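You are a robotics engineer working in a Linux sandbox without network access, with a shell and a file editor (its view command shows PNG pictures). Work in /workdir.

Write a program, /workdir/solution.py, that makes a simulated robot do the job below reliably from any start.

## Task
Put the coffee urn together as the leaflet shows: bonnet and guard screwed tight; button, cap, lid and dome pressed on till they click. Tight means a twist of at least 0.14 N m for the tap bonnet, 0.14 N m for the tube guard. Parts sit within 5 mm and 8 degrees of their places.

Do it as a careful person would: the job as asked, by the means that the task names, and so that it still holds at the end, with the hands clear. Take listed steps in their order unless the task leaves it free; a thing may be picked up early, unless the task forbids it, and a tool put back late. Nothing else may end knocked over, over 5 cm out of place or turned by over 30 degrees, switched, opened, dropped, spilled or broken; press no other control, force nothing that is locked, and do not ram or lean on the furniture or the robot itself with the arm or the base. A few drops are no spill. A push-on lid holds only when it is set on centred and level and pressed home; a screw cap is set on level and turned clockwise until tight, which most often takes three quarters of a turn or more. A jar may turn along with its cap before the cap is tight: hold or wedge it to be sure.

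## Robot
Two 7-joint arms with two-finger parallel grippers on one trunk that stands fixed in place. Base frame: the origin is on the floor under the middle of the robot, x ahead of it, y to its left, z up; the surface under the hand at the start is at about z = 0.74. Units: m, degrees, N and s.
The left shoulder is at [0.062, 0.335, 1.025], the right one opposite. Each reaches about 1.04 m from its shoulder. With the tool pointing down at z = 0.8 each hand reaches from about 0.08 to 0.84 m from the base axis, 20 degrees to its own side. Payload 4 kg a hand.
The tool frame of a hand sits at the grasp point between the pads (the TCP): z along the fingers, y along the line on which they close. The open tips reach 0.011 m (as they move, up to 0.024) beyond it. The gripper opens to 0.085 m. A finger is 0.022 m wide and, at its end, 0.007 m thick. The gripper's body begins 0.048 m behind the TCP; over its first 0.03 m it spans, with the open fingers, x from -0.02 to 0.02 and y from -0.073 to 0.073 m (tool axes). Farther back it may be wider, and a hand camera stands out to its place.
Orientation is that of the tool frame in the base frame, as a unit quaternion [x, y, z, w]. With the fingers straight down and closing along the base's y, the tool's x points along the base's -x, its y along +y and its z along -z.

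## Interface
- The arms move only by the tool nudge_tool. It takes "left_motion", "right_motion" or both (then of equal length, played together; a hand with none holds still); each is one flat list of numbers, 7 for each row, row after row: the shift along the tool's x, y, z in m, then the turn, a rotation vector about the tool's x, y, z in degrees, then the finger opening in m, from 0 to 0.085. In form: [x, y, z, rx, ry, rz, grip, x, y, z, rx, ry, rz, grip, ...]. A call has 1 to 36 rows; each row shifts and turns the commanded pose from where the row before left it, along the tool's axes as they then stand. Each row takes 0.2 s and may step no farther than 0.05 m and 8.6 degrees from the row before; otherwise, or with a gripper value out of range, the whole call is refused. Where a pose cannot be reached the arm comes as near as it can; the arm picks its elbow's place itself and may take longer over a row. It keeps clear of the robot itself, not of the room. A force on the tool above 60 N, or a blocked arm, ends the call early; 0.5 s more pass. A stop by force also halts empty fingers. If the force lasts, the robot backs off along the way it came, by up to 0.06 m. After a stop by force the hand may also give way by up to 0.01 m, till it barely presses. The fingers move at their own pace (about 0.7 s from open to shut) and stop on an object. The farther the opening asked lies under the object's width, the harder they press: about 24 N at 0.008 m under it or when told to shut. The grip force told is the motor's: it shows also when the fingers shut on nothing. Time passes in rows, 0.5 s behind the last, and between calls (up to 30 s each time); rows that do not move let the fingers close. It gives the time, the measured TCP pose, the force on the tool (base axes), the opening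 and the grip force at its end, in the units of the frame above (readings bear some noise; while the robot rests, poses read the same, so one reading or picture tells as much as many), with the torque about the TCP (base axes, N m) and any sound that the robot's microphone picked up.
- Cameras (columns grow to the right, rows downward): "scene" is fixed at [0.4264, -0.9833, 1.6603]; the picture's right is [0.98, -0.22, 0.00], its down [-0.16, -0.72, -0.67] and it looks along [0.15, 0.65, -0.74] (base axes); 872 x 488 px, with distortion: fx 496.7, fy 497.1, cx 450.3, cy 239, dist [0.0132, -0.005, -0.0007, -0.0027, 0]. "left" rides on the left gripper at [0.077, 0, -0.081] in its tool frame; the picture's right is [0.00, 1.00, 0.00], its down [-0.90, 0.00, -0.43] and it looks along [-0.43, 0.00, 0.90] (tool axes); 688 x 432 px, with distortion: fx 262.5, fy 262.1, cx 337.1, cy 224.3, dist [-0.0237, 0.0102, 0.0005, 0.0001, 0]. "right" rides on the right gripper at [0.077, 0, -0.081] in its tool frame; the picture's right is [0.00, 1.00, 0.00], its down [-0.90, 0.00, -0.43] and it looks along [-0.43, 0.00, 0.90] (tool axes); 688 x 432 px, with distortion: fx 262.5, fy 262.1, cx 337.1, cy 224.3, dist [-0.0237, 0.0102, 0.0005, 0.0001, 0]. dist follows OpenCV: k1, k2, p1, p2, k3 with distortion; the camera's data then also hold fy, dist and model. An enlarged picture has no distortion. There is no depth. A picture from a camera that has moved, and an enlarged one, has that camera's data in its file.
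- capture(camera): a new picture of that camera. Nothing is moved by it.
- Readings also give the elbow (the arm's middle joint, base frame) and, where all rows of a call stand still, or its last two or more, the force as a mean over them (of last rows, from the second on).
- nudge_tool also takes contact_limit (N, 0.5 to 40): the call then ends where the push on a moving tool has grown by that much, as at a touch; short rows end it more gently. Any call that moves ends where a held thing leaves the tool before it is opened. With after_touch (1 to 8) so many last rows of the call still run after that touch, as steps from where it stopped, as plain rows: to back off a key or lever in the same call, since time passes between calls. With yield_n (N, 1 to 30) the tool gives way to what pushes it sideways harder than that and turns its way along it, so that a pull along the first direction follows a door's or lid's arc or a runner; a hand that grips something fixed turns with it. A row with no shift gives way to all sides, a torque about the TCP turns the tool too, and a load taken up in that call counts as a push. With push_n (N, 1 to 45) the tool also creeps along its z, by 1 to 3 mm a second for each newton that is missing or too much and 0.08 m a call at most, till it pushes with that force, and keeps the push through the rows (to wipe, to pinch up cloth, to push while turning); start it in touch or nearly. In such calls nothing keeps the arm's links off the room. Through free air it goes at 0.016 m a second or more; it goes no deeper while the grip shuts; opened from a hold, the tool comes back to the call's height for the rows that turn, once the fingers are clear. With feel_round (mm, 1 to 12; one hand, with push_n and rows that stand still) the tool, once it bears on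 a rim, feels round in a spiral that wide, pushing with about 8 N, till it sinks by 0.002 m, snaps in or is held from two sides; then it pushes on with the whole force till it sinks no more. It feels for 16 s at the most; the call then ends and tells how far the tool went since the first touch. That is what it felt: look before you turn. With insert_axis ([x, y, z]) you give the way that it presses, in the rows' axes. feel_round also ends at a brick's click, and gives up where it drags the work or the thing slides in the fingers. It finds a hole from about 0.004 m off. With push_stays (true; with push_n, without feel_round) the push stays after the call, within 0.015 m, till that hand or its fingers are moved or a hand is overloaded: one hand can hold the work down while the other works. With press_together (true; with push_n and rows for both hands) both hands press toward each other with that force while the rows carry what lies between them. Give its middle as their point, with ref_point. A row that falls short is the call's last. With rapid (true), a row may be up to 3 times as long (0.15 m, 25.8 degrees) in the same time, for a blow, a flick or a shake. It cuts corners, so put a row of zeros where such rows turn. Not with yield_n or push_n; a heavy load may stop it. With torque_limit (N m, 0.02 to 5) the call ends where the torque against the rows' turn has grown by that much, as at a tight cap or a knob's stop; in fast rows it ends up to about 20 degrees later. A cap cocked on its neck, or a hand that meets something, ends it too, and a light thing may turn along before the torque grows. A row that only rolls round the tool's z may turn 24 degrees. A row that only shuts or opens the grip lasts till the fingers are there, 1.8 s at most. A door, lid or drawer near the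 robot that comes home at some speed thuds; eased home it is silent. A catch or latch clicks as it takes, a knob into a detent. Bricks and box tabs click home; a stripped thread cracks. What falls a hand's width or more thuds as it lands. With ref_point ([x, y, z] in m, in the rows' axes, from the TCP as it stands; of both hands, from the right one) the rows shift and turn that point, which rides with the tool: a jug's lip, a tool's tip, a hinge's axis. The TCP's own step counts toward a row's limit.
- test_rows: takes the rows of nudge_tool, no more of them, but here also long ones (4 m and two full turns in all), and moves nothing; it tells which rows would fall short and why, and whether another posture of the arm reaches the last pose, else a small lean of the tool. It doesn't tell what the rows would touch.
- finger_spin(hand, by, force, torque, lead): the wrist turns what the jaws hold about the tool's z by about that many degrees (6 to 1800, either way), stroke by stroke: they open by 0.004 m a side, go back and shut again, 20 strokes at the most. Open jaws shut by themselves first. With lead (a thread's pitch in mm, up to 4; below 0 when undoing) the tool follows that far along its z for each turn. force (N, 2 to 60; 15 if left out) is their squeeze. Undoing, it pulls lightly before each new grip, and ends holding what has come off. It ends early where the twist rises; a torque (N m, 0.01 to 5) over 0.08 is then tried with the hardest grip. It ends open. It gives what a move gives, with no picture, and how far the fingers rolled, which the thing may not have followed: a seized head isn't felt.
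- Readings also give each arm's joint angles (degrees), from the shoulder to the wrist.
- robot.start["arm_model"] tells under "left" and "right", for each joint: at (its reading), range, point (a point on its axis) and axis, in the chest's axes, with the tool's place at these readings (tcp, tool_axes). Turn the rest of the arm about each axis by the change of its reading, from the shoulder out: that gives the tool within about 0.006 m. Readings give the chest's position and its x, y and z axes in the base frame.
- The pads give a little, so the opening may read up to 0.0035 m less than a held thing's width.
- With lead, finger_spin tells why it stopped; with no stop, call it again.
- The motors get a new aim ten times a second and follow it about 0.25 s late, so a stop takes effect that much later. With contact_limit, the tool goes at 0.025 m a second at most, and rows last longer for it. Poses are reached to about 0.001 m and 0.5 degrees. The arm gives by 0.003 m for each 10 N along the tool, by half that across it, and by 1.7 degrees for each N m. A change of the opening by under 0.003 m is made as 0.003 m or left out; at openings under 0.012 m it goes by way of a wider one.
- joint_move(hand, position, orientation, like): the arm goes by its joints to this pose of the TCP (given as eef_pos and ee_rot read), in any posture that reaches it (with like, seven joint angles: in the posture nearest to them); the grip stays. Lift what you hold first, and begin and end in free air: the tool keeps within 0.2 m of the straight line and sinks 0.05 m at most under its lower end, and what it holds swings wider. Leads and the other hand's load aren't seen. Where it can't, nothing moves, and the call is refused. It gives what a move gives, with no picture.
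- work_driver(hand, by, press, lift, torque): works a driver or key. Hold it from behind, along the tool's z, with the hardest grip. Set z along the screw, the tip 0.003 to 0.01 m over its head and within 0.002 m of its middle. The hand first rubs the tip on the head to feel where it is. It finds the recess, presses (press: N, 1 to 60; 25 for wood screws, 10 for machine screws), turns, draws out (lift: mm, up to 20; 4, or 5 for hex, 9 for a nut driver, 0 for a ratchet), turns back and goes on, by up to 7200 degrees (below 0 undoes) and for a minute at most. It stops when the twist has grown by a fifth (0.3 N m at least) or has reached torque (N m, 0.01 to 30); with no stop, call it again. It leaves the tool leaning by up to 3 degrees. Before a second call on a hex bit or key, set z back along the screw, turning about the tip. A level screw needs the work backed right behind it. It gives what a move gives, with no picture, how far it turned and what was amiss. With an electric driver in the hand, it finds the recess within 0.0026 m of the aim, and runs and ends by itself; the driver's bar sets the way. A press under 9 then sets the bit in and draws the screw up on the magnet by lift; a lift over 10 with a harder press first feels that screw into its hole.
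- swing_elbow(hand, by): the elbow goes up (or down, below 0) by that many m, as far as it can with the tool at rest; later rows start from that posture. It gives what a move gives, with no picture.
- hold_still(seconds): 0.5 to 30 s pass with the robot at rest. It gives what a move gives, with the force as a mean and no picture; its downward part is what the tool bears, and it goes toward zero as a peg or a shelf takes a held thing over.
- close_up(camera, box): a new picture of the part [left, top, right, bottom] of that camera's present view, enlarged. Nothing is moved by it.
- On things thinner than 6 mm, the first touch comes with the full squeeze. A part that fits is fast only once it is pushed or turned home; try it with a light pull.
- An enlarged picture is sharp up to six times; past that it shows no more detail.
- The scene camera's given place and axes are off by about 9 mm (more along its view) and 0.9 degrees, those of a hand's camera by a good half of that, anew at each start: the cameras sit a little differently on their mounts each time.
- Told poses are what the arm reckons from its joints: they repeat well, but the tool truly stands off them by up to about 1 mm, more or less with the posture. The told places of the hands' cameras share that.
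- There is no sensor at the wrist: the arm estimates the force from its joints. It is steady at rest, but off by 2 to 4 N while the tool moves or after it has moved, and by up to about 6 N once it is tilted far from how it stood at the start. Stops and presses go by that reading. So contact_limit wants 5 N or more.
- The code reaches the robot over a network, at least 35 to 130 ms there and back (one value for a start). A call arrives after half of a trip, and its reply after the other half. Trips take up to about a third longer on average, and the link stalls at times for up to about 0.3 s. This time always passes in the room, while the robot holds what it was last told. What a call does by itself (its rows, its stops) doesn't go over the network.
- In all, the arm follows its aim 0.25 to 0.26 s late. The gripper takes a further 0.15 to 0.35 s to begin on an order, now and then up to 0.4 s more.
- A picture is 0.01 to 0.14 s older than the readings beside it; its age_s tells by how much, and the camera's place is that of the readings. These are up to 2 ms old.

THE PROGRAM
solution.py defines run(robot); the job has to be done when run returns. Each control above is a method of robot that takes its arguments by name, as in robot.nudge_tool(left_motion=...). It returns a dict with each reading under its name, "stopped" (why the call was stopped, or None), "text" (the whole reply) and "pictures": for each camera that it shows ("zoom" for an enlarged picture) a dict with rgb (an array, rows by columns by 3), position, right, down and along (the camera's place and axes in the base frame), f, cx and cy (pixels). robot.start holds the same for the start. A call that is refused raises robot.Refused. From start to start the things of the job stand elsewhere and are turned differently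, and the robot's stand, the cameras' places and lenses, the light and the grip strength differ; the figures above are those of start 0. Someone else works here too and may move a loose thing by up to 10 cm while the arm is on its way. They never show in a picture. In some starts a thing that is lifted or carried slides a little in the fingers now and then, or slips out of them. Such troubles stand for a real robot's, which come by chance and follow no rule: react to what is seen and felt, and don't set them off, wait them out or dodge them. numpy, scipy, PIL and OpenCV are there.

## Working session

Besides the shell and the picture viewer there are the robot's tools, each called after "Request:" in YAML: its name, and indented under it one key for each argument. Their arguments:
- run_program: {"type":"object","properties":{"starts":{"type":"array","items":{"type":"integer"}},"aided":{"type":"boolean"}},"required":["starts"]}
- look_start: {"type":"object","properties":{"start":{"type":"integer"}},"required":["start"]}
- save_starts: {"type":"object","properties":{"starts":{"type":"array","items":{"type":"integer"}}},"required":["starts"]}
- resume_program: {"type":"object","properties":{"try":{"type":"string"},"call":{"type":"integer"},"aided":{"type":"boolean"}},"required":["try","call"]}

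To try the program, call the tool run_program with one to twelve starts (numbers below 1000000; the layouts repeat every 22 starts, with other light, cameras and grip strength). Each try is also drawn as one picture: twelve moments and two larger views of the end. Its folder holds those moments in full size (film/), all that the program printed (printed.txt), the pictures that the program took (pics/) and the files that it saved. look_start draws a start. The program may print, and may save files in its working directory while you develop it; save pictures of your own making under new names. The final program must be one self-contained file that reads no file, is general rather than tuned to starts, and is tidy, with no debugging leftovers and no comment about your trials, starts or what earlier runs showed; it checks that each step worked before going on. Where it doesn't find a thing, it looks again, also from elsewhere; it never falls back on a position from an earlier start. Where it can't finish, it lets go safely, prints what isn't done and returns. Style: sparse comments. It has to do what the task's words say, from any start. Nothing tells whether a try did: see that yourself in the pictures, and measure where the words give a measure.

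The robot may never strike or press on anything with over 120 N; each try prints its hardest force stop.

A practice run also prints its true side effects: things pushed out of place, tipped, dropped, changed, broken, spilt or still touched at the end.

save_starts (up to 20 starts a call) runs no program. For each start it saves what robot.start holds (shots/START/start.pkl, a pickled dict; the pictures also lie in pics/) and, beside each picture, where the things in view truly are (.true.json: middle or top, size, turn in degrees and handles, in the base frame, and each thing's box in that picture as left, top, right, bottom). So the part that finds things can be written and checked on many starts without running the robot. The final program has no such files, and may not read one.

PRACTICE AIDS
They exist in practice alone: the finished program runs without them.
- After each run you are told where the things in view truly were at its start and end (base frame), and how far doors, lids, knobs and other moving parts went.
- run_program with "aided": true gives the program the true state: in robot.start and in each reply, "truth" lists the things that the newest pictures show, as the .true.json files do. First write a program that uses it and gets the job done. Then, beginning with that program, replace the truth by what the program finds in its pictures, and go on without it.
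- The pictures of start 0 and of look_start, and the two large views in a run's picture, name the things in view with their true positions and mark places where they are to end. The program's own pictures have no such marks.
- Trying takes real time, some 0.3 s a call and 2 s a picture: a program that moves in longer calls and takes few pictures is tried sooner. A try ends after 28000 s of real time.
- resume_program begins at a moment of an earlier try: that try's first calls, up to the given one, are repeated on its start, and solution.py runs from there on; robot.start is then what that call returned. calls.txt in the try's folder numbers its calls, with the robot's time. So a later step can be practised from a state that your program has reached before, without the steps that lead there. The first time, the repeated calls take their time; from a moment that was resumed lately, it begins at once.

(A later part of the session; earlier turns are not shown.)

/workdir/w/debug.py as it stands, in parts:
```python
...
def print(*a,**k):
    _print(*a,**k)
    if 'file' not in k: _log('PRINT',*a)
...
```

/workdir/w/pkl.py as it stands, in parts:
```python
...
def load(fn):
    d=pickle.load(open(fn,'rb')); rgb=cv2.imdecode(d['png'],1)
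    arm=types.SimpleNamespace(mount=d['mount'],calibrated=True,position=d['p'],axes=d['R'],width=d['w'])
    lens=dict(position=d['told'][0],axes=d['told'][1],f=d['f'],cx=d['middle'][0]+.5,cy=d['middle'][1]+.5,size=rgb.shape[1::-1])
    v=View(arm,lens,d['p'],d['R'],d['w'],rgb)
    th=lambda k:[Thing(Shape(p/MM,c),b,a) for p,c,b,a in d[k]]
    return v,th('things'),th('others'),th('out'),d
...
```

```bash
cd /workdir && cat src/f_job.py; cat w/debug.py; cat w/build.py
```

```text
# ---------------------------------------------------------------- the job

LOOKOUTS = {'left': [(0.50, 0.08, 1.06, -90, 0), (0.62, 0.02, 1.08, -30, 28), (0.66, 0.25, 1.08, -10, 28),
                     (0.50, 0.25, 1.06, 90, 0)],
            'right': [(0.50, -0.55, 1.06, -90, 0), (0.66, -0.50, 1.08, 0, 28), (0.66, -0.20, 1.08, 15, 28),
                      (0.50, -0.28, 1.06, 90, 0)]}
THREAD_PITCH = 1.5 * MM


class Job(Bench):
    urn_lost = False

    # ------------------------------------------------------------ moving

    def drive(self, arm, goal):
        arm.untangle()
        for waypoint in self.route(arm, goal):
            arm.reaim()
            arrived = arm.go(waypoint, 0.025 if arm.load else 0.04)
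            self.check_grip(arm)
            if not arrived or norm(waypoint[:3] - arm.position) > 0.012:
                raise Setback(f'the {arm.side} hand was held up on its way')
        arm.lift_elbow()
        arm.reaim()

    def travel(self, arm, goal):
        other = self.arms[arm is self.arms[0]]
        if norm(other.position - other.park[:3]) > 0.02:
            self.drive(other, other.park)
        self.drive(arm, goal)

    def go_look(self, arm, things, pose):
        """Brings the camera, from near this pose, to where it sees the things."""
        back, side, up = grid([0, 0.015, 0.03, 0.05, 0.08, 0.11], [0, -0.03, 0.03], [0, 0.02, 0.05]).T
        shifts = np.outer(side, heading(pose[3] + 90)) - np.outer(back, heading(pose[3])) + np.outer(up, UP)
        poses = pose + np.c_[shifts, np.zeros((len(shifts), 2))]
        self.travel(arm, self.viewpoint(arm, things, poses, 4 * norm(shifts) + 2 * np.abs(side)))

    @staticmethod
    def check_grip(arm):
        if arm.load and not arm.holding:
            arm.part.lose(arm.carried().centre, fallen=True)
            arm.load = None
            raise Setback(f'the {arm.part.name} slipped out of the fingers')

    # ------------------------------------------------------------ finding

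    def look_round(self, vary=True):
        views = [arm.photograph() for arm in self.arms]
        for arm in self.arms:
            for pose in LOOKOUTS[arm.side]:
                with suppress(Setback):
                    self.travel(arm, pose + vary * self.random.uniform(-1, 1, 5) * [0.04, 0.04, 0, 20, 0])
                    views.append(arm.photograph())
        return views

    def spot_urn(self, views):
        foot = find_urn(views, self.area, 'steel' if len(self.stack('well')) > 3 else 'black')
        self.set_urn(foot, tap_bearing(views, foot, {site: self.stack(site)[-1] for site in ('socket', 'tap')}))
        self.urn_lost = False

    def spot(self, part, views, leans, area, slack):
        """Takes the part to be where the views show it best, if they do."""
        part.base = None
        lift = 0.005 * (not part.stands and leans == [0])
        guesses = scan(views, part.shape, leans, area, slack, [*self.solids(), self.leaflet], lift)
        if guesses and guesses[0][0] > 0.035:
            part.base, part.axis = guesses[0][1].base, guesses[0][1].axis
        return part.base is not None

    def mask(self, views):
        for view, thing in product(views, self.solids()):
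            if thing.shape.radius > 0.05:
                view.cover(thing.hull())
            view.cover(self.leaflet.hull())

    def survey(self):
        views = self.look_round(vary=self.foot is not None)
        self.area = find_table(views)
        self.spot_urn(views)
        self.leaflet = find_leaflet(views, self.area)
        parts = {part.name: part for part in self.parts}
        for names, slack in ((('spreader', 'lid', 'basket', 'button', 'dome', 'cap'), 0.007),
                             (('sleeve', 'bonnet', 'sight tube', 'stem', 'guard', 'plunger'), 0.0015)):
            self.mask(views)
            for part in map(parts.get, names):
                self.spot(part, views, [part.lying if part.name == 'guard' else 0], self.area, slack)
            calibrate(self.arms, views, [part for part in self.parts if part.base is not None and part.lean < 45])
        if parts['sight tube'].base is not None:
            self.holder = Thing(HOLDER, np.r_[parts['sight tube'].base[:2], TABLE])

    def search(self, part):
        """Looks for a part round where it was last seen, and then all over the table."""
        leans = part.leans if part.fallen else [0]
        leans = [part.lying] if part.name == 'guard' and not part.fallen else leans
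        if part.last_seen is not None:
            arm = min(self.arms, key=lambda arm: norm(part.last_seen - arm.shoulder))
            views, azimuth = [], bearing(part.last_seen - arm.shoulder)
            for twist in (-70, 0, 70):
                poses = grid([0], [0], [0], azimuth + twist + np.array([0, -20, 20]), [10, 25, 40])
                axes = frames(poses)
                poses[:, :3] = part.last_seen - axes @ (arm.lens['position'] + 0.36 * unit(np.array([-0.2, 0, 1])))
                poses[:, 2] += TABLE - part.last_seen[2]
                with suppress(Setback):
                    target = Thing(HOLDER, np.r_[part.last_seen[:2], TABLE])
                    self.travel(arm, self.viewpoint(arm, [target], poses, np.abs(poses[:, 4] - 20) / 100))
                    views.append(arm.photograph())
            self.mask(views)
            area = np.repeat(part.last_seen[:2], 2) + np.array([-0.16, 0.16] * 2)
            if views and self.spot(part, views, leans, area, 0.0015):
                return
        views = self.look_round()
        self.mask(views)
        if not self.spot(part, views, leans, self.area, 0.0015):
            raise Setback(f'the {part.name} is not to be seen')

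    def locate(self, arm, part):
        """Measures the place of a loose part from close by."""
        view, others = arm.photograph([part], 0.025), self.solids(part)
        spot = np.r_[part.centre[:2], part.base[2] - part.shape.rest(part.lean)]
        freedom, fits = np.r_[SLIDE * 0.005, SPIN * 0.004 / part.extent], []
        for lean in part.leans if part.fallen else [part.lean]:
            yaws = np.arange(0, 360, 0.13 / part.extent) if 45 < lean < 135 else [0]
            fits.append(best_fit(view, [resting(part.shape, spot, yaw, lean) for yaw in yaws], freedom, others, 0.014))
        seen, quality = max(fits, key=lambda result: result[1])
        if quality < 0.3:
            part.lose(part.centre, part.fallen)
            raise Setback(f'the {part.name} is not where it was')
        part.base, part.axis = seen.base, seen.axis

    def sight(self, arm, site):
        """Measures where a site of the urn is."""
        stack, load = self.stack(site), [arm.carried()] if arm.load else []
        view = arm.photograph(stack, 0.015)
        moved, quality = fit(view, stack, SLIDE * 0.004, self.solids(*stack) + load, 0.012)
        if quality < 0.25:
            self.urn_lost = True
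            raise Setback('the urn is not where it was')
        place = moved[0].base
        yaw = self.yaw + wrap(bearing(place - self.foot) - self.yaw) if SITES[site] else self.yaw
        self.set_urn(place - heading(yaw) * SITES[site], yaw)

    def measure_load(self, arm):
        """Measures how the load sits between the pads, where it may have slid or pivoted."""
        (x, y, z), held, others = arm.axes.T, arm.carried(), self.solids()
        freedom = [np.r_[x * 1.5 * MM, 0, 0, 0], np.r_[y * 0.4 * MM, 0, 0, 0], np.r_[z * MM, 0, 0, 0],
                   np.r_[0, 0, 0, y * 0.04]]
        view, pivot = arm.photograph([held], 0.012), arm.position + z * (FINGERTIP - 0.008)
        seen, quality = best_fit(view, [held], freedom, others, 0.004, pivot)
        if quality < 0.45:
            guesses = [held.turned(pivot, y * pitch, z * slide)
                       for pitch, slide in grid(np.arange(-0.5, 0.51, 0.05), [-0.004, 0, 0.004, 0.008])]
            other, better = best_fit(view, guesses, freedom, others, 0.006, pivot)
            if better > quality + 0.08:
                seen, quality = other, better
        if quality < 0.25:
            raise Setback(f'the {arm.part.name} has shifted in the fingers')
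        arm.hold(seen)

    def inspect(self, arm, part, height):
        """Looks at the part's site, from up to three sides, for the part near this height."""
        berth, pose = self.berth(part, height), shifted(arm.pose, UP * 0.005)
        for twist in (0, 50, -50):
            with suppress(Setback):
                self.go_look(arm, [berth], pose + [0, 0, 0.02 * abs(twist) / 50, twist, 0])
                view = arm.photograph([berth], 0.015)
                seen, quality = best_fit(view, [berth], np.eye(6)[:3] * 0.002, self.solids(part), 0.005)
                if quality > 0.25 and norm((seen.base - berth.base)[:2]) < 0.005:
                    return seen
        return None

    # ------------------------------------------------------------ handling

    def pick(self, part):
        """Takes the part up; returns the arm, and the place and pose where it is to go next."""
        for _ in range(4):
            arm, pose, place, aim = self.plan(part)
            arm.opening, before = part.width + 0.012, part.copy()
            self.go_look(arm, [part], shifted(pose, UP * self.hover_height(part, pose)))
            self.locate(arm, part)
            if norm(part.base - before.base) < 0.008 and part.axis @ before.axis > 0.97:
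                pose[3] += wrap(bearing(part.axis) - bearing(before.axis)) * part.lies
                pose = part.gripping(part, pose)
                height = self.hover_height(part, pose)
                if np.isfinite(self.descents(arm, pose[None], height, arm.opening, part)[0]):
                    break
        else:
            raise Setback(f'no grip on the {part.name} is free')
        self.travel(arm, shifted(pose, UP * height))
        arm.settle(shifted(pose, UP * height), 0.6 * MM)
        if not arm.sink(height, 0.005):
            arm.rise(pose[2] + height - arm.position[2])
            raise Setback(f'the fingers met something above the {part.name}')
        arm.settle(pose, 0.8 * MM)
        arm.grip(part.width - 0.009)
        if not arm.holding or abs(arm.width - part.width) > 0.005:
            arm.grip(part.width + 0.016)
            arm.rise(height)
            raise Setback(f'the fingers missed the {part.name}')
        arm.hold(part)
        arm.load.base[1] = arm.load.axis[1] = 0
        arm.part, part.base, part.fallen = part, None, False
        arm.rise(height)
        self.check_grip(arm)
        return arm, place, aim

    def let_go(self, arm):
        part, held = arm.part, arm.carried()
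        arm.grip(part.width + 0.010)
        arm.load = None
        tips = arm.position[2] - FINGERTIP
        arm.rise(max(self.hover_height(held, arm.pose), part.fitted * (part.clear + 0.02 - tips)))

    def set_down(self, arm, place, aim):
        """Puts the load on the table."""
        self.travel(arm, shifted(arm.placing(place, aim[3])[0], UP * 0.035))
        with suppress(Setback):
            self.measure_load(arm)
        arm.settle(shifted(arm.placing(place, aim[3])[0], UP * 0.03), MM)
        arm.sink(0.024, 0.005)
        arm.sink(0.015, 0.0015)
        arm.rise(1.2 * MM)
        self.check_grip(arm)
        arm.part.base, arm.part.axis = np.r_[arm.carried().base[:2], place.base[2]], place.axis
        self.let_go(arm)

    def insert(self, arm, part, yaw):
        """Lowers the load into its fitting, feeling round for the way in where it meets a rim."""
        for radius in (0.7 * MM, 1.3 * MM, 2 * MM):
            over = self.approach(arm, yaw)
            self.go_look(arm, self.stack(part.site), over)
            self.measure_load(arm)
            self.sight(arm, part.site)
            over = self.approach(arm, over[3])
            self.travel(arm, over)
            yaw, height, bottom = over[3], part.clear + GAP, self.lowest(arm, part, over[3])
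            offsets = [np.zeros(3)] * 2 + list(heading(yaw + np.array([0, 180, 60, 240, 120, 300])) * radius)
            while offsets:
                arm.settle(shifted(arm.placing(self.berth(part, height), yaw)[0], offsets[0]))
                early = height > part.meet + 2 * GAP
                goal = part.meet + GAP if early else bottom - GAP * (bottom == part.seat)
                free = arm.sink(height - goal, 0.004 if early else 0.0015)
                self.check_grip(arm)
                height = arm.carried().base[2]
                if height < part.entered:
                    return
                if not free:
                    offsets.pop(0)
                    height += GAP
                    arm.rise(GAP)
            arm.rise(over[2] - arm.position[2], 0.005)
        raise Setback(f'the {part.name} does not go in')

    @staticmethod
    def press(arm, part):
        while not arm.clicked:
            if arm.force[2] > 42 or arm.carried().base[2] < part.seat - 0.005:
                raise Setback(f'the {part.name} does not click')
            arm.rise(-1.2 * MM)

    def tighten(self, part):
        arm, sweep = self.stroke(part)
        arm.opening, before, height = part.width + 0.012, part.base, 0.03
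        self.go_look(arm, self.stack(part.site), shifted(sweep[0], UP * (height + 0.01)))
        self.sight(arm, part.site)
        sweep = shifted(sweep, part.base - before)
        self.travel(arm, shifted(sweep[0], UP * height))
        arm.settle(shifted(sweep[0], UP * height))
        tight = arm.sink(height, 0.005) and self.screw(arm, part, sweep)
        arm.grip(part.width + 0.010)
        arm.rise(sweep[0, 2] + height - arm.position[2])
        if not tight:
            raise Setback(f'the {part.name} does not come tight')
        part.base[2] = part.seat

    @staticmethod
    def screw(arm, part, sweep):
        """Turns stroke by stroke until a firm twist meets a torque that goes when the fingers open."""
        helix, angles, turned, proofs = sweep.copy(), sweep[0, 3] - sweep[:, 3], 0, 0
        helix[:, 2] -= THREAD_PITCH * angles / 360 + 0.7 * MM * np.minimum(angles / 15, 1)
        arm.settle(sweep[0], 0.6 * MM)
        while turned < 7 * 360:
            arm.grip(part.width - 0.009)
            if not arm.holding:
                break
            before = arm.aim[3]
            if not arm.follow(helix[:-1][helix[:-1, 3] < before - 0.1], torque_limit=0.22):
                arm.go(np.array([np.interp(sweep[0, 3] - arm.aim[3] + 7, angles, column) for column in helix.T]))
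            turned, twist = turned + before - arm.aim[3], arm.torque[2]
            arm.grip(part.width + 0.010)
            proofs += np.digitize(twist - arm.torque[2], [0.15, 0.3])
            if proofs > 1:
                return True
            if arm.aim[3] < helix[-3, 3]:
                arm.follow(sweep[sweep[:, 3] > arm.aim[3] + 0.1][::-1])
                arm.settle(sweep[0], 1.2 * MM)
        return False

    def attach(self, arm, part, yaw):
        """Fits the load, lets it go and looks whether it sits."""
        arm.clicked = False
        self.insert(arm, part, yaw)
        if part.finish == 'press':
            self.press(arm, part)
        height = arm.carried().base[2] if part.finish == 'screw' else part.seat
        part.base, part.axis, part.fitted = self.site(part.site, height), UP, True
        self.let_go(arm)
        seen = self.inspect(arm, part, height)
        if seen is None:
            part.lose(part.centre, fallen=True)
            raise Setback(f'the {part.name} is not to be seen in its place')
        if seen.base[2] > height + 0.005:
            part.base, part.fitted = seen.base, False
            raise Setback(f'the {part.name} sits too high')

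    def lift_clear(self):
        """Draws a load up out of whatever it was being fitted to."""
        for arm in self.arms:
            if arm.load and norm((arm.carried().base - self.site(arm.part.site))[:2]) < 0.01:
                arm.rise(max(0, arm.part.clear + 0.015 - arm.carried().base[2]), 0.005)

    def advance(self, part, regrip):
        """Takes the next step that the part needs."""
        arm = next((arm for arm in self.arms if arm.load), None)
        if self.urn_lost:
            self.spot_urn(self.look_round())
        elif arm and regrip:
            self.set_down(arm, *self.lay_by(arm))
        elif arm:
            self.attach(arm, part, arm.pose[3])
        elif part.base is None:
            self.search(part)
        elif not part.fitted:
            arm, place, aim = self.pick(part)
            if place:
                self.set_down(arm, place, aim)
            else:
                self.attach(arm, part, aim[3])
        else:
            if part.finish == 'screw':
                self.tighten(part)
            part.done = True

    def install(self, part):
        setbacks = 0
        for _ in range(30):
            try:
                self.advance(part, regrip=setbacks % 2 == 0)
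            except Setback as setback:
                print(f'Trying again: {setback}.')
                setbacks += 1
                self.lift_clear()
            if part.done:
                return
            if setbacks > 11:
                break
        raise Setback(f'the {part.name} could not be fitted')

    def prepare(self):
        for _ in range(3):
            try:
                return self.survey()
            except Setback as setback:
                print(f'Looking again: {setback}.')
        raise Setback('the things on the table could not be made out')

    def withdraw(self):
        for arm in self.arms:
            if arm.load:
                with suppress(Setback):
                    self.set_down(arm, *self.lay_by(arm))
            if arm.load:
                arm.sink(0.4, 0.005)
                self.let_go(arm)
        for arm in self.arms:
            with suppress(Setback):
                self.drive(arm, arm.park)


def run(robot):
    job = Job(robot)
    try:
        job.prepare()
        for part in job.parts:
            job.install(part)
    except (Setback, robot.Refused) as setback:
        print(f'Stopping: {setback}.')
    job.withdraw()
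    undone = [part.name for part in job.parts if not part.done]
    print(f'Not done: {", ".join(undone)}.' if undone else 'The urn is together.')


# ================================================================ practice hooks
import pickle as _pk, time as _time, os as _os, traceback as _tb, resource as _res, json as _json
np.set_printoptions(precision=1, suppress=True, linewidth=200)
_NAMES={'plunger':'tap plunger','bonnet':'tap bonnet','button':'tap button','sight tube':'sight tube','guard':'tube guard','cap':'guard cap','stem':'pump stem','sleeve':'spacer sleeve','basket':'coffee basket','spreader':'spreader plate','lid':'urn lid','dome':'lid dome'}
_S=dict(n=0,truth={},job=None,clock=0,pic=0,part=None,ctx='')
_logf=open('log.txt','w',buffering=1)
def _log(*a): print('%d t%.0f'%(_S['n'],_S['clock']),*a,file=_logf)
_print=print
def print(*a,**k):
    _print(*a,**k)
    if 'file' not in k: _log('PRINT',*a)
def _mm(v): return (np.array(v)-[0,0,TABLE])*1000
_call=Arm.call
class _Robot:
    def __init__(s,robot): s.robot,s.start,s.Refused=robot,robot.start,robot.Refused
    def __getattr__(s,name):
        def f(**kw):
            _S['n']+=1
            try: r=getattr(s.robot,name)(**kw)
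            except s.Refused as e: _log('REFUSED',name,str(e)[:200]); raise
            _S['clock']=r.get('clock',_S['clock'])
            for t in r.get('truth') or []:
                o=_S['truth'].get(t['name']); _S['truth'][t['name']]=t
                if o and (norm(np.array(o['centre'])-t['centre'])>0.004 or abs(o['tilt']-t['tilt'])>3) and not(_S['part'] and _NAMES[_S['part'].name]==t['name'] and _S['part'].base is None): _log('   TRUTH moved',t['name'],_mm(o['centre']),o['yaw'],o['tilt'],'->',_mm(t['centre']),t['yaw'],t['tilt'])
            return r
        return f
def _c(self,control,**kw):
    r=_call(self,control,**kw)
    notes=[l for l in r['text'].split('\n') if l.strip() and not l.startswith(('left_','right_','chest','clock')) and 'joints allow' not in l and control not in('capture','close_up') and 'truth' not in l[:8]]
    m=kw.get(self.side+'_motion'); o={k:v for k,v in kw.items() if not k.endswith('_motion') and k not in('box','camera','hand')}
    if control not in('capture','close_up'):
        _log('    .',self.side[0],control[:5].replace('nudge',''),len(m)//7 if m else '',''.join(k[0]+str(v) for k,v in o.items()),_mm(self.position),self.pose[3:],'F',self.force,'Tz%.2f'%self.torque[2],'T7%+.2f'%(-self.torque@self.axes[:,2]),'w%.1f'%(self.width*1000),('b%.1f'%((self.carried().base[2]-TABLE)*1000) if self.load else ''),('q%d,%d,%d'%tuple(self.joints[:3]) if (m and len(m)>28 and not o) or control!='nudge_tool' else ''),' | '.join(notes)[:260])
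    return r
Arm.call=_c
def _true(name):
    t=_S['truth'].get(_NAMES[name]); return t
def _err(thing,name):
    t=_true(name)
    return 'no truth' if not t else 'err %s tilt %.1f/%s'%((thing.centre-t['centre'])*1000,thing.lean,t['tilt'])
def _uerr(job):
    u=_S['truth'].get('urn body')
    if not u: return ''
    c=np.array(u['centre'])-0.053*heading(u['yaw']-90.); return 'urn err %s %.1f'%((job.foot-c)[:2]*1000,wrap(job.yaw-u['yaw']+90))
_fit=fit
_os.makedirs('fits',exist_ok=True)
def fit(view,things,freedom,others=(),reach=0.0,pivot=None,*a,**k):
    out=_fit(view,things,freedom,others,reach,pivot,*a,**k)
    return out if _S.get('quiet') else _rec(view,things,freedom,others,reach,pivot,out)
_fr=best_fit
def best_fit(view,guesses,freedom,others,reach,pivot=None):
    _S['quiet']=1; r=_fr(view,guesses,freedom,others,reach,pivot); _S['quiet']=0
    _rec(view,[min(guesses,key=lambda g:norm(g.base-r[0].base)+0.02*norm(g.axis-r[0].axis))],freedom,others,reach,pivot,([r[0]],r[1])); return r
def _rec(view,things,freedom,others,reach,pivot,out):
    _S['pic']+=1
    name='fits/%03d_%s_%s'%(_S['pic'],_S['part'].name.split()[-1] if _S['part'] else '',_S['ctx'])
    _log('  fit',name,'q%.2f'%out[1],'shift',(out[0][0].centre-things[0].centre)*1000,'turn %.1f'%np.degrees(np.arccos(np.clip(out[0][0].axis@things[0].axis,-1,1))))
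    im=cv2.cvtColor(view.rgb,4).copy()
    for q in view.project(view.outline(out[0],others,7)[0]): cv2.circle(im,tuple(np.int32(np.clip(q,-999,9999)*16)),16,(255,0,255),-1,16,4)
    cv2.putText(im,name[5:]+' %.2f'%out[1],(4,22),0,0.8,(0,255,255),2); cv2.imwrite(name+'.jpg',im)
    key=lambda t:(t.shape.profile,t.shape.colour,t.base,t.axis)
    _pk.dump(dict(png=cv2.imencode('.png',view.rgb)[1],told=view.told,f=view.f,middle=view.middle,mount=view.arm.mount,p=view.arm.position,R=view.arm.axes,w=view.arm.width,things=[key(t) for t in things],others=[key(t) for t in others],freedom=freedom,reach=reach,pivot=pivot,out=[key(t) for t in out[0]],q=out[1],truth=dict(_S['truth'])),open(name+'.pkl','wb'))
    return out
def _wrap(name,after=None):
    f=getattr(Job,name)
    def g(self,*a,**k):
        _S['job']=self; old=_S['ctx']; _S['ctx']=name
        if name=='install': _S['part']=a[0]
        _log('>',name,*[getattr(x,'name',getattr(x,'side',x if isinstance(x,str) else '')) for x in a]); t0=_time.process_time()
        try:
            r=f(self,*a,**k)
            if after: _log('<',name,after(self,r,*a),'cpu%.1f'%(_time.process_time()-t0))
            return r
        finally: _S['ctx']=old
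    setattr(Job,name,g)
def _state(j):
    d=dict(area=j.area,foot=j.foot,yaw=j.yaw,leaflet=(j.leaflet.foot,bearing(j.leaflet.axes[:,0])),holder=j.holder and j.holder.base,mounts=[a.mount for a in j.arms],parts=[(p.base,p.axis,p.fitted,p.fallen,p.last_seen) for p in j.parts])
    _pk.dump(d,open('state_%d.pkl'%_S['n'],'wb')); return 'STATE %d'%_S['n']
def _sv(j,r): return _state(j)+' '+_uerr(j)+' area %s '%(j.area*1000)+' '.join('%s:%s'%(p.name[:4],'-' if p.base is None or not _true(p.name) else '%.0f'%(1000*norm(p.centre-_true(p.name)['centre']))) for p in j.parts)+' mounts %s'%[np.r_[a.mount[:3]*1000,np.degrees(a.mount[3:])] for a in j.arms]
_wrap('survey',_sv); _wrap('install',lambda j,r,p:_state(j))
_wrap('locate',lambda j,r,arm,p:_err(p,p.name)); _wrap('sight',lambda j,r,*a:_uerr(j)); _wrap('measure_load',lambda j,r,arm,*a:_err(arm.carried(),arm.part.name))
_wrap('plan',lambda j,r,p:'%s %s %s %s'%(r[0].side,r[1][3:],r[2] and _mm(r[2].base),r[3][3:]))
_wrap('search',lambda j,r,p:_err(p,p.name)); _wrap('inspect',lambda j,r,arm,p,h:r and _err(r,p.name))
for _n in('insert','tighten','set_down','let_go','pick'): _wrap(_n)
_run=run
def run(robot):
    if RESUME:
        def survey(j):
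            d=_pk.load(open(RESUME,'rb')); j.area=d['area']; j.leaflet=Leaflet(*d['leaflet']); j.holder=None if d['holder'] is None else Thing(HOLDER,d['holder'])
            for a,m in zip(j.arms,d['mounts']): a.mount,a.calibrated,a.opening=m,True,min(0.085,float(a.width))
            for p,s in zip(j.parts,d['parts']): p.base,p.axis,p.fitted,p.fallen,p.last_seen=s
            j.set_urn(d['foot'],d['yaw']); j.untangled=1; done=[p for p in j.parts if p.fitted]; inst=j.install
            j.install=lambda p: setattr(p,'done',True) if any(p is q for q in done) else inst(p)
        Job.survey=survey
    try: _run(_Robot(robot))
    except BaseException: _log(_tb.format_exc()); raise
    finally: _print('calls %d, robot time %.0f, cpu %.0f, mem %.0f MB'%(_S['n'],_S['clock'],_time.process_time(),_res.getrusage(0).ru_maxrss/1024))
"""build.py [final] | [resume state file]"""
import sys,glob
s=''.join(open(f).read() for f in sorted(glob.glob('/workdir/src/*.py')))
if sys.argv[1:]!=['final']: s+='\nRESUME=%r\n'%(sys.argv[1] if sys.argv[1:] else None)+open('/workdir/w/debug.py').read()
compile(s,'solution.py','exec'); open('/workdir/solution.py','w').write(s); print(len(s.split('\n')),'lines')
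```

```bash
cd /workdir && ls runs; grep -l finger_spin runs/*/calls.txt; cat w/twist.py; cat w/lg.sh; cat w/pkl.py; ls w
```

```text
002_start0
003_start0
004_start4
005_start4
006_start4
007_start4
008_start4
009_start4
010_start4
011_start0
011_start1
011_start13
011_start14
011_start17
011_start19
011_start5
011_start9
012_start4
013_start4
014_start4
015_start0
015_start4
015_start9
016_start4
017_start4
018_start4
019_start0
019_start1
019_start2
019_start3
019_start5
019_start6
019_start7
020_start3
runs/008_start4/calls.txt
runs/010_start4/calls.txt
import re,sys,glob
num=r'[-+]?\d+\.?\d*'
for fn in sys.argv[1:]:
    on=None; out=[]
    for l in open(fn+'/log.txt'):
        m=re.search(r'> tighten (\w+)',l)
        if m: on=m.group(1); prev=None; out=[]; tot=0
        if on and ('< install' in l or 'PRINT' in l): print(fn[5:],on[:4],' '.join(out)); on=None
        m=re.search(r' \. .*?\[(.*?)\] \[(.*?)\] F .*Tz(%s) T7(%s) w(%s)'%(num,num,num),l)
        if on and m:
            yaw=float(m.group(2).split()[0]); tz=float(m.group(3)); t7=float(m.group(4)); w=float(m.group(5))
            if prev and abs(w-prev[2])<3 and w<(25 if on=='guard' else 35): tot+=prev[0]-yaw
            if prev and w>prev[2]+5: out.append('%.0f:%.0f/%.0f(%.0f)'%(tot,100*(prev[1]-tz),100*(prev[3]-t7),100*prev[3]))
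            prev=yaw,tz,w,t7
#!/bin/bash
# lg.sh run from to [all]: log between call numbers
awk -v a=$2 -v b=$3 '$1+0>=a && $1+0<=b' /workdir/runs/$1/log.txt | ( [ "$4" ] && cat || grep -v '    \. \| > \(plan\|pick\|locate\|sight\|measure\|inspect\|let_go\)' ) | sed 's/  */ /g; s/\[ /[/g; s/ \]/]/g; s/fits\///; s/ cpu0\.[0-9]//; s/stopped in row \([0-9]*\) ([a-z]* hand): the force on the tool changed.*/TOUCH\1/; s/stopped in row \([0-9]*\) ([a-z]* hand): the torque grew.*/TORQUE\1/' | cut -c1-${W:-170}
"""load a fit pickle as a View, with the current sources"""
import glob,pickle,types,sys
exec(''.join(open(f).read() for f in sorted(glob.glob('/workdir/src/*.py'))))
np.set_printoptions(precision=1,suppress=True,linewidth=200)
def load(fn):
    d=pickle.load(open(fn,'rb')); rgb=cv2.imdecode(d['png'],1)
    arm=types.SimpleNamespace(mount=d['mount'],calibrated=True,position=d['p'],axes=d['R'],width=d['w'])
    lens=dict(position=d['told'][0],axes=d['told'][1],f=d['f'],cx=d['middle'][0]+.5,cy=d['middle'][1]+.5,size=rgb.shape[1::-1])
    v=View(arm,lens,d['p'],d['R'],d['w'],rgb)
    th=lambda k:[Thing(Shape(p/MM,c),b,a) for p,c,b,a in d[k]]
    return v,th('things'),th('others'),th('out'),d
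def draw(v,things,others=(),z=1,col=(255,0,255),im=None,gamma=1):
    if im is None:
        im=cv2.resize(cv2.cvtColor(v.rgb,4),None,fx=z,fy=z,interpolation=cv2.INTER_CUBIC); im=np.uint8((im/255.)**gamma*255)
    for q in v.project(v.outline(things,others,5)[0]): cv2.circle(im,tuple(np.int32(np.clip((q+.5)*z-.5,-999,9999)*16)),12*max(1,z//2+0),col,-1,16,4)
    return im
base.py
build.py
cal.py
col.py
debug.py
dev.py
ed.py
exp.py
fake.py
fits.py
lay.py
leaf.png
leaf.py
lg.sh
m1.png
m2.png
m3.png
m4.npy
meas.py
meas2.py
mont.py
o1.txt
o2.txt
ortho.py
pk.py
pkl.py
plan_view.py
sc0.png
sc12.png
sc16.png
sc4.png
sc8.png
shapes.py
sv.py
t17.py
t_fall.py
t_load.py
t_loc.py
t_route.py
t_survey.py
twist.py
v1.png
vis.py
```

```bash
cd /workdir && grep -i -A1 finger_spin runs/008_start4/calls.txt | cut -c1-400 | head -20; echo; grep -i -A1 finger_spin runs/010_start4/calls.txt | cut -c1-400| head -20; echo; grep -i "spin\|rolled" runs/008_start4/printed.txt runs/010_start4/printed.txt runs/010_start4/log.txt | cut -c1-600 | head -20; python3 w/twist.py runs/019_start*
```

```text
26 94.7 s finger_spin
27 96.0 s nudge_tool
--
84 262.8 s finger_spin
85 264.0 s nudge_tool

26 94.7 s finger_spin
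27 153.5 s finger_spin
28 159.5 s nudge_tool

runs/008_start4/printed.txt:   NOTE fingers rolled: 720.0
runs/008_start4/printed.txt:   NOTE fingers rolled: 620.0
runs/010_start4/printed.txt:   NOTE fingers rolled: 582.0
runs/010_start4/printed.txt:spin t 154 yaw -106 bottom 98.4 F [-0.2 -0.6  1.5] T [-0.03 -0.28 -0.13] w 0.0492 0.0 [(0.842, -90.0), (0.843, 6.0)]
019_start0 bonn 
019_start0 guar 
019_start1 bonn 
019_start1 guar 
019_start2 bonn 
019_start2 guar 
019_start3 bonn 
019_start3 guar 
019_start6 bonn 
019_start7 bonn 
019_start7 guar grep: runs/010_start4/log.txt: No such file or directory
```

```bash
cd /workdir && grep -n "tighten" runs/019_start3/log.txt; awk '/> tighten guard/{f=1} f{print} /< install/{if(f) exit}' runs/019_start3/log.txt | sed 's/  */ /g' | cut -c1-190 | head -80; grep -B3 -A12 "fingers rolled" runs/010_start4/printed.txt | cut -c1-300
```

```text
94:74 t123 > tighten bonnet
303:219 t389 > tighten guard
219 t389 > tighten guard
220 t393 . r 13 [ 474.1 -245.4 234.4] [102.4 9.9] F [ 0.9 -0.3 -0.7] Tz0.05 w34.4 q-14,22,-25 
220 t393 > sight right socket
221 t393 fit fits/025_guard_sight q0.51 shift [-0.3 -0.4 0. ] turn 0.0
221 t393 < sight urn err [-0.3 4.3] 2.2 cpu0.2
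222 t394 . r 1 [ 473.8 -245.2 224. ] [102.3 9.9] F [ 2.5 -0.3 -0.4] Tz0.09 w34.4 
223 t395 . r 2 [ 473.6 -245.2 224.5] [102.3 9.9] F [ 2. 0.1 -0.4] Tz0.02 w34.4 
224 t396 . r 2 [ 473.6 -246.2 224.3] [102.3 9.9] F [ 1.7 -0.1 -1.3] Tz0.06 w34.4 
225 t397 . r 2 [ 473.6 -245.4 223.8] [102.3 9.9] F [ 1. -0.5 0. ] Tz0.02 w34.4 
226 t400 . r 7 c6 [ 473.9 -245.9 194. ] [102.3 9.9] F [ 1.2 -0.5 0. ] Tz0.03 w34.4 
227 t401 . r 1 [ 473.7 -246. 194.1] [102.3 9.9] F [ 0.2 -0.4 0.3] Tz-0.02 w21.2 
228 t402 . r 24 t0.22 [ 472.9 -245.9 193.8] [84.7 9.9] F [ 0.7 0. -0.3] Tz0.07 w21.2 stopped in row 3 (right hand): the torque grew by the amount asked; the commanded pose is now the measure
229 t403 . r 2 [ 472.6 -245.9 193.8] [77.9 9.9] F [ 0.8 -0.8 2.8] Tz0.05 w21.2 
230 t404 . r 1 [ 472.4 -246. 192.7] [77.9 9.9] F [ 1.8 -0.3 0.4] Tz0.11 w31.7 
231 t406 . r 1 [ 473. -245.7 193.5] [77.9 9.9] F [ 1.1 0.5 -1. ] Tz-0.04 w21.2 
232 t408 . r 21 t0.22 [ 472.8 -245.7 193.5] [73.4 10. ] F [1.5 0.9 0.9] Tz0.15 w21.2 stopped in row 3 (right hand): the torque grew by the amount asked; the commanded pose is now the measure
233 t408 . r 2 [ 472.6 -245.6 193.5] [66.6 10. ] F [ 2.1 -1.5 -0.2] Tz0.17 w21.2 
234 t410 . r 1 [ 472.6 -245.6 193.5] [66.6 10. ] F [ 2.2 -1.6 -0.1] Tz0.17 w31.7 
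235 t411 . r 1 [ 472.6 -245.6 193.5] [66.6 10. ] F [ 2. -1.5 -0.2] Tz0.17 w21.2 
236 t416 . r 20 t0.22 [ 472.5 -242.8 192.9] [-77.6 9.9] F [ 0.6 -0.5 0.4] Tz0.05 w21.2 
237 t417 . r 1 [ 472.5 -242.8 192.9] [-77.6 9.9] F [ 1. -0.3 -0.1] Tz0.08 w31.7 
238 t422 . r 24 [ 473.5 -246. 194.2] [102.7 10. ] F [ 2. -0.7 -1. ] Tz0.06 w31.7 q-14,25,-25 
239 t423 . r 1 [ 473.2 -245.8 194.6] [102.7 10. ] F [ 1.9 -0.4 -0.2] Tz0.03 w21.2 
240 t430 . r 24 t0.22 [ 471.8 -244.1 194.2] [-17. 10.1] F [ 1.6 -0.6 1.1] Tz0.19 w21.2 stopped in row 17 (right hand): the torque grew by the amount asked; the commanded pose is now the meas
241 t431 . r 2 [ 471.8 -244. 194.1] [-23.7 10.1] F [ 2.2 -0.9 2.3] Tz0.19 w21.2 
242 t432 . r 1 [ 471.7 -243.4 192.5] [-23.7 10.1] F [2.3 1.4 0. ] Tz0.10 w31.7 
243 t434 . r 1 [ 471.4 -243.8 192.5] [-23.8 10.1] F [ 1.4 1.1 -0.2] Tz0.08 w21.2 
244 t436 . r 8 t0.22 [ 472.3 -243. 192.2] [-77.4 10. ] F [2.2 0.7 0.9] Tz0.09 w21.2 
245 t438 . r 1 [ 472.3 -243.1 192.1] [-77.4 10. ] F [2.2 0.8 0.4] Tz0.06 w31.7 
246 t443 . r 24 [ 473.1 -245.7 193.9] [102.7 10. ] F [ 2.5 -0.1 -1.2] Tz0.17 w31.7 q-14,25,-26 
247 t445 . r 1 [ 473.1 -245.9 194.1] [102.7 10. ] F [ 2.1 -0.6 -0.6] Tz0.16 w21.2 
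248 t450 . r 24 t0.22 [ 472.7 -242.7 193. ] [-77.3 10. ] F [ 0.5 -0.6 0.8] Tz-0.07 w21.2 
249 t451 . r 1 [ 472.7 -242.7 193. ] [-77.3 10. ] F [ 0.8 -0.6 0.4] Tz-0.05 w31.7 
250 t457 . r 24 [ 472.6 -245.8 194.5] [102.9 10.1] F [ 1.7 0. -0.7] Tz-0.02 w31.7 q-14,25,-26 
251 t458 . r 1 [ 472.8 -245.8 194.8] [102.8 10.1] F [ 1.9 0.1 -0.3] Tz-0.05 w21.2 
252 t459 . r 24 t0.22 [ 472.7 -245.8 194.8] [97. 10.1] F [1. 0.2 0.1] Tz0.15 w21.2 stopped in row 3 (right hand): the torque grew by the amount asked; the commanded pose is now the measured 
253 t460 . r 2 [ 472.7 -245.8 194.7] [90.2 10.1] F [0.2 0.9 2.4] Tz0.10 w21.2 
254 t461 . r 1 [ 473.3 -245.5 193.4] [90.2 10.1] F [ 1.6 0.3 -1. ] Tz-0.05 w31.7 
255 t463 . r 1 [ 472.8 -245.8 193.4] [90.3 10.2] F [-0.1 1.8 -0.5] Tz0.19 w21.2 
256 t468 . r 23 t0.22 [ 472.4 -242.8 192.9] [-77.4 10. ] F [-0.9 0. -0.3] Tz0.01 w21.2 
257 t470 . r 1 [ 472.7 -242.8 193.5] [-77.4 10. ] F [ 1.1 0.8 -0.3] Tz-0.16 w31.7 
258 t471 . r 1 [ 472.6 -242.9 193.3] [-77.4 10. ] F [ 1.1 0.6 -0.3] Tz-0.16 w31.7 
259 t472 . r 3 [ 472.6 -243.1 224.6] [-77.4 9.9] F [ 1. 0.3 -0.8] Tz0.00 w31.7 
259 t472 < install STATE 259 cpu8.6
start t 95 yaw -90 bottom 99.7 F [ 1.8 -0.4  1.2] T [-0.01 -0.02 -0.06] w 0.0485 0.0 [(0.842, -90.0), (0.845, -97.0)]
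   NOTE fingers rolled: 582.0
   NOTE strokes: 5
   NOTE stopped: the twist at the wrist rose to the torque asked for
spin t 154 yaw -106 bottom 98.4 F [-0.2 -0.6  1.5] T [-0.03 -0.28 -0.13] w 0.0492 0.0 [(0.842, -90.0), (0.843, 6.0)]
shut t 161 yaw 90 bottom 95.9 F [ 1.2 -1.   1.6] T [ 0.09 -0.05 -0.08] w 0.0327 19.1 [(0.842, -90.0), (0.843, 6.0)]
turn t 162 yaw 86 bottom 95.9 F [1.5 0.8 2.8] T [-0.17  0.01 -0.02] w 0.0323 19.4 [(0.842, -90.0), (0.843, 6.0)]
turn t 163 yaw 82 bottom 95.8 F [-0.1 -2.7  1.4] T [0.21 0.02 0.  ] w 0.032 17.4 [(0.842, -90.0), (0.843, 6.0)]
   NOTE stopped in row 1 (right hand): the held thing left the tool; the commanded pose is now the measured one
turn t 165 yaw 78 bottom 96.1 F [0.  0.  0.7] T [ 0.17  0.3  -0.05] w 0.032 1.9 [(0.842, -90.0), (0.843, 3.0)]
turn t 167 yaw 74 bottom 96.5 F [-1.9  0.9  1.8] T [ 0.03  0.05 -0.01] w 0.0323 40.3 [(0.842, -90.0), (0.843, 3.0)]
turn t 168 yaw 71 bottom 96.2 F [-0.8  2.9  2.7] T [ 0.14 -0.08  0.75] w 0.0323 40.5 [(0.842, -92.0), (0.843, 1.0)]
turn t 169 yaw 65 bottom 96.3 F [-1.7  3.5  1.8] T [0.05 0.07 0.25] w 0.0327 22.1 [(0.842, -91.0), (0.843, 2.0)]
turn t 170 yaw 62 bottom 96.2 F [-4.3  2.   3.1] T [0.07 0.31 0.16] w 0.0327 20.4 [(0.842, -91.0), (0.843, 2.0)]
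```

```bash
cd /workdir && ls runs/019_*/fits/*spreader* | grep pkl; grep -h "fit fits.*spreader" runs/019_*/log.txt | sed 's/  */ /g' | cut -c1-120; cat w/fits.py
```

```text
runs/019_start0/fits/041_spreader_locate.pkl
runs/019_start0/fits/042_spreader_measure_load.pkl
runs/019_start0/fits/043_spreader_locate.pkl
runs/019_start0/fits/044_spreader_measure_load.pkl
runs/019_start0/fits/045_spreader_sight.pkl
runs/019_start0/fits/046_spreader_inspect.pkl
runs/019_start1/fits/042_spreader_locate.pkl
runs/019_start1/fits/043_spreader_measure_load.pkl
runs/019_start1/fits/044_spreader_locate.pkl
runs/019_start1/fits/045_spreader_locate.pkl
runs/019_start1/fits/046_spreader_locate.pkl
runs/019_start1/fits/047_spreader_locate.pkl
runs/019_start1/fits/048_spreader_locate.pkl
runs/019_start1/fits/049_spreader_measure_load.pkl
runs/019_start1/fits/050_spreader_sight.pkl
runs/019_start1/fits/051_spreader_inspect.pkl
runs/019_start2/fits/041_spreader_locate.pkl
runs/019_start2/fits/042_spreader_locate.pkl
runs/019_start2/fits/043_spreader_locate.pkl
runs/019_start2/fits/044_spreader_locate.pkl
runs/019_start2/fits/045_spreader_locate.pkl
runs/019_start2/fits/046_spreader_locate.pkl
runs/019_start2/fits/047_spreader_locate.pkl
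runs/019_start2/fits/048_spreader_locate.pkl
runs/019_start2/fits/049_spreader_locate.pkl
runs/019_start2/fits/050_spreader_locate.pkl
runs/019_start2/fits/051_spreader_locate.pkl
runs/019_start2/fits/052_spreader_locate.pkl
runs/019_start3/fits/056_spreader_locate.pkl
runs/019_start3/fits/057_spreader_measure_load.pkl
runs/019_start3/fits/058_spreader_locate.pkl
runs/019_start3/fits/059_spreader_measure_load.pkl
runs/019_start3/fits/060_spreader_sight.pkl
runs/019_start3/fits/061_spreader_inspect.pkl
runs/019_start7/fits/041_spreader_locate.pkl
runs/019_start7/fits/042_spreader_locate.pkl
runs/019_start7/fits/043_spreader_measure_load.pkl
runs/019_start7/fits/044_spreader_locate.pkl
runs/019_start7/fits/045_spreader_locate.pkl
runs/019_start7/fits/046_spreader_locate.pkl
runs/019_start7/fits/047_spreader_locate.pkl
runs/019_start7/fits/048_spreader_locate.pkl
runs/019_start7/fits/049_spreader_measure_load.pkl
runs/019_start7/fits/050_spreader_sight.pkl
runs/019_start7/fits/051_spreader_inspect.pkl
401 t696 fit fits/041_spreader_locate q0.39 shift [-0.8 -0.7 0. ] turn 0.0
411 t716 fit fits/042_spreader_measure_load q0.61 shift [-0.8 -0. 1.7] turn 0.7
421 t730 fit fits/043_spreader_locate q0.39 shift [1.9 0.6 0. ] turn 0.0
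430 t743 fit fits/044_spreader_measure_load q0.60 shift [0.1 0.9 2.6] turn 0.4
431 t743 fit fits/045_spreader_sight q0.40 shift [-0.2 0.1 0. ] turn 0.0
443 t759 fit fits/046_spreader_inspect q0.73 shift [ 0.9 -0.2 2.8] turn 0.0
369 t624 fit fits/042_spreader_locate q0.33 shift [ 1.9 -0.4 0. ] turn 0.0
380 t640 fit fits/043_spreader_measure_load q0.68 shift [ 0.3 -0.5 1.9] turn 0.1
389 t656 fit fits/044_spreader_locate q0.28 shift [-0.3 2. 0. ] turn 0.0
400 t678 fit fits/045_spreader_locate q0.29 shift [-1. -0.2 0. ] turn 0.0
411 t702 fit fits/046_spreader_locate q0.28 shift [1.9 4.4 0. ] turn 0.0
422 t727 fit fits/047_spreader_locate q0.30 shift [0.1 2.3 0. ] turn 0.0
434 t752 fit fits/048_spreader_locate q0.30 shift [-1. -0.2 0. ] turn 0.0
442 t764 fit fits/049_spreader_measure_load q0.63 shift [ 0.7 -0.1 2. ] turn 2.9
443 t764 fit fits/050_spreader_sight q0.43 shift [-0.1 0.3 0. ] turn 0.0
463 t788 fit fits/051_spreader_inspect q0.73 shift [ 0.7 -0.5 3.4] turn 0.0
347 t607 fit fits/041_spreader_locate q0.28 shift [ 0.2 -0.7 0. ] turn 0.0
357 t625 fit fits/042_spreader_locate q0.25 shift [-0.7 -3.1 0. ] turn 0.0
367 t644 fit fits/043_spreader_locate q0.26 shift [3.6 1. 0. ] turn 0.0
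377 t662 fit fits/044_spreader_locate q0.26 shift [ 0.3 -1.1 0. ] turn 0.0
387 t681 fit fits/045_spreader_locate q0.26 shift [-1.1 -3.2 0. ] turn 0.0
397 t699 fit fits/046_spreader_locate q0.24 shift [4.1 1.6 0. ] turn 0.0
407 t717 fit fits/047_spreader_locate q0.27 shift [ 0.4 -1.2 0. ] turn 0.0
417 t736 fit fits/048_spreader_locate q0.26 shift [ 0.5 -1.4 0. ] turn 0.0
427 t754 fit fits/049_spreader_locate q0.26 shift [3.4 0.7 0. ] turn 0.0
437 t772 fit fits/050_spreader_locate q0.27 shift [ 0.5 -1.2 0. ] turn 0.0
447 t790 fit fits/051_spreader_locate q0.25 shift [-1.2 -3.2 0. ] turn 0.0
457 t807 fit fits/052_spreader_locate q0.26 shift [2.2 0.7 0. ] turn 0.0
649 t1018 fit fits/056_spreader_locate q0.34 shift [ 2.4 -0.4 0. ] turn 0.0
657 t1030 fit fits/057_spreader_measure_load q0.57 shift [-0.3 -0.1 2.7] turn 0.2
668 t1048 fit fits/058_spreader_locate q0.36 shift [-1. 0.4 0. ] turn 0.0
678 t1064 fit fits/059_spreader_measure_load q0.65 shift [ 0.2 -0.3 2.9] turn 0.1
679 t1064 fit fits/060_spreader_sight q0.46 shift [-0.3 0.1 0. ] turn 0.0
701 t1090 fit fits/061_spreader_inspect q0.74 shift [1.1 0.8 3. ] turn 0.0
387 t648 fit fits/041_spreader_locate q0.29 shift [2.4 1.2 0. ] turn 0.0
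396 t663 fit fits/042_spreader_locate q0.32 shift [-0.1 -0.2 0. ] turn 0.0
406 t678 fit fits/043_spreader_measure_load q0.65 shift [ 0.6 -0.5 2.2] turn 0.1
416 t695 fit fits/044_spreader_locate q0.27 shift [-1.4 0.6 0. ] turn 0.0
425 t708 fit fits/045_spreader_locate q0.29 shift [1.8 0. 0. ] turn 0.0
436 t733 fit fits/046_spreader_locate q0.26 shift [ 0.5 -3. 0. ] turn 0.0
445 t751 fit fits/047_spreader_locate q0.28 shift [-2.5 0.2 0. ] turn 0.0
453 t763 fit fits/048_spreader_locate q0.30 shift [2.1 0.2 0. ] turn 0.0
461 t776 fit fits/049_spreader_measure_load q0.63 shift [-0. -0.5 2.5] turn 2.2
462 t776 fit fits/050_spreader_sight q0.41 shift [0. 0.1 0. ] turn 0.0
479 t796 fit fits/051_spreader_inspect q0.73 shift [0.2 0.1 4. ] turn 0.0
"""fits.py out cols scale files..."""
import sys,cv2,numpy as np
cols,sc=int(sys.argv[1]),float(sys.argv[2]); ims=[cv2.resize(cv2.imread(f),None,fx=sc,fy=sc,interpolation=cv2.INTER_AREA) for f in sys.argv[3:]]
ims+=[ims[0]*0]*(-len(ims)%cols)
cv2.imwrite('/workdir/w/m1.png',np.vstack([np.hstack(ims[i:i+cols]) for i in range(0,len(ims),cols)]))
```

```bash
cd /workdir && python3 w/fits.py 2 0.9 runs/019_start2/fits/041*.jpg runs/019_start0/fits/042*.jpg runs/019_start0/fits/046*.jpg runs/019_start0/fits/045*.jpg; python3 - <<'E'
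import pickle
d=pickle.load(open('/workdir/runs/019_start0/fits/041_spreader_locate.pkl','rb'))
for k,v in d['truth'].items(): print(k,v['centre'],v.get('size'))
E
```

```text
urn body [0.644, -0.222, 0.842] [0.204, 0.26, 0.205]
tap plunger [0.763, -0.216, 0.843] [0.016, 0.016, 0.05]
sight tube [0.703, -0.219, 0.878] [0.01, 0.01, 0.085]
pump stem [0.591, -0.225, 0.872] [0.04, 0.04, 0.128]
spacer sleeve [0.592, -0.225, 0.871] [0.018, 0.017, 0.02]
coffee basket [0.591, -0.225, 0.901] [0.117, 0.116, 0.04]
spreader plate [0.751, 0.188, 0.749] [0.119, 0.116, 0.019]
tap bonnet [0.763, -0.216, 0.843] [0.033, 0.033, 0.015]
tap button [0.763, -0.216, 0.867] [0.024, 0.024, 0.019]
tube guard [0.703, -0.219, 0.88] [0.026, 0.026, 0.088]
guard cap [0.703, -0.219, 0.924] [0.03, 0.03, 0.015]
urn lid [0.51, 0.166, 0.76] [0.146, 0.146, 0.04]
lid dome [0.531, -0.017, 0.754] [0.028, 0.028, 0.028]
tube holder [0.741, -0.58, 0.751] [0.05, 0.05, 0.022]
leaflet [0.9, -0.577, 0.873] [0.42, 0.193, 0.265]
```

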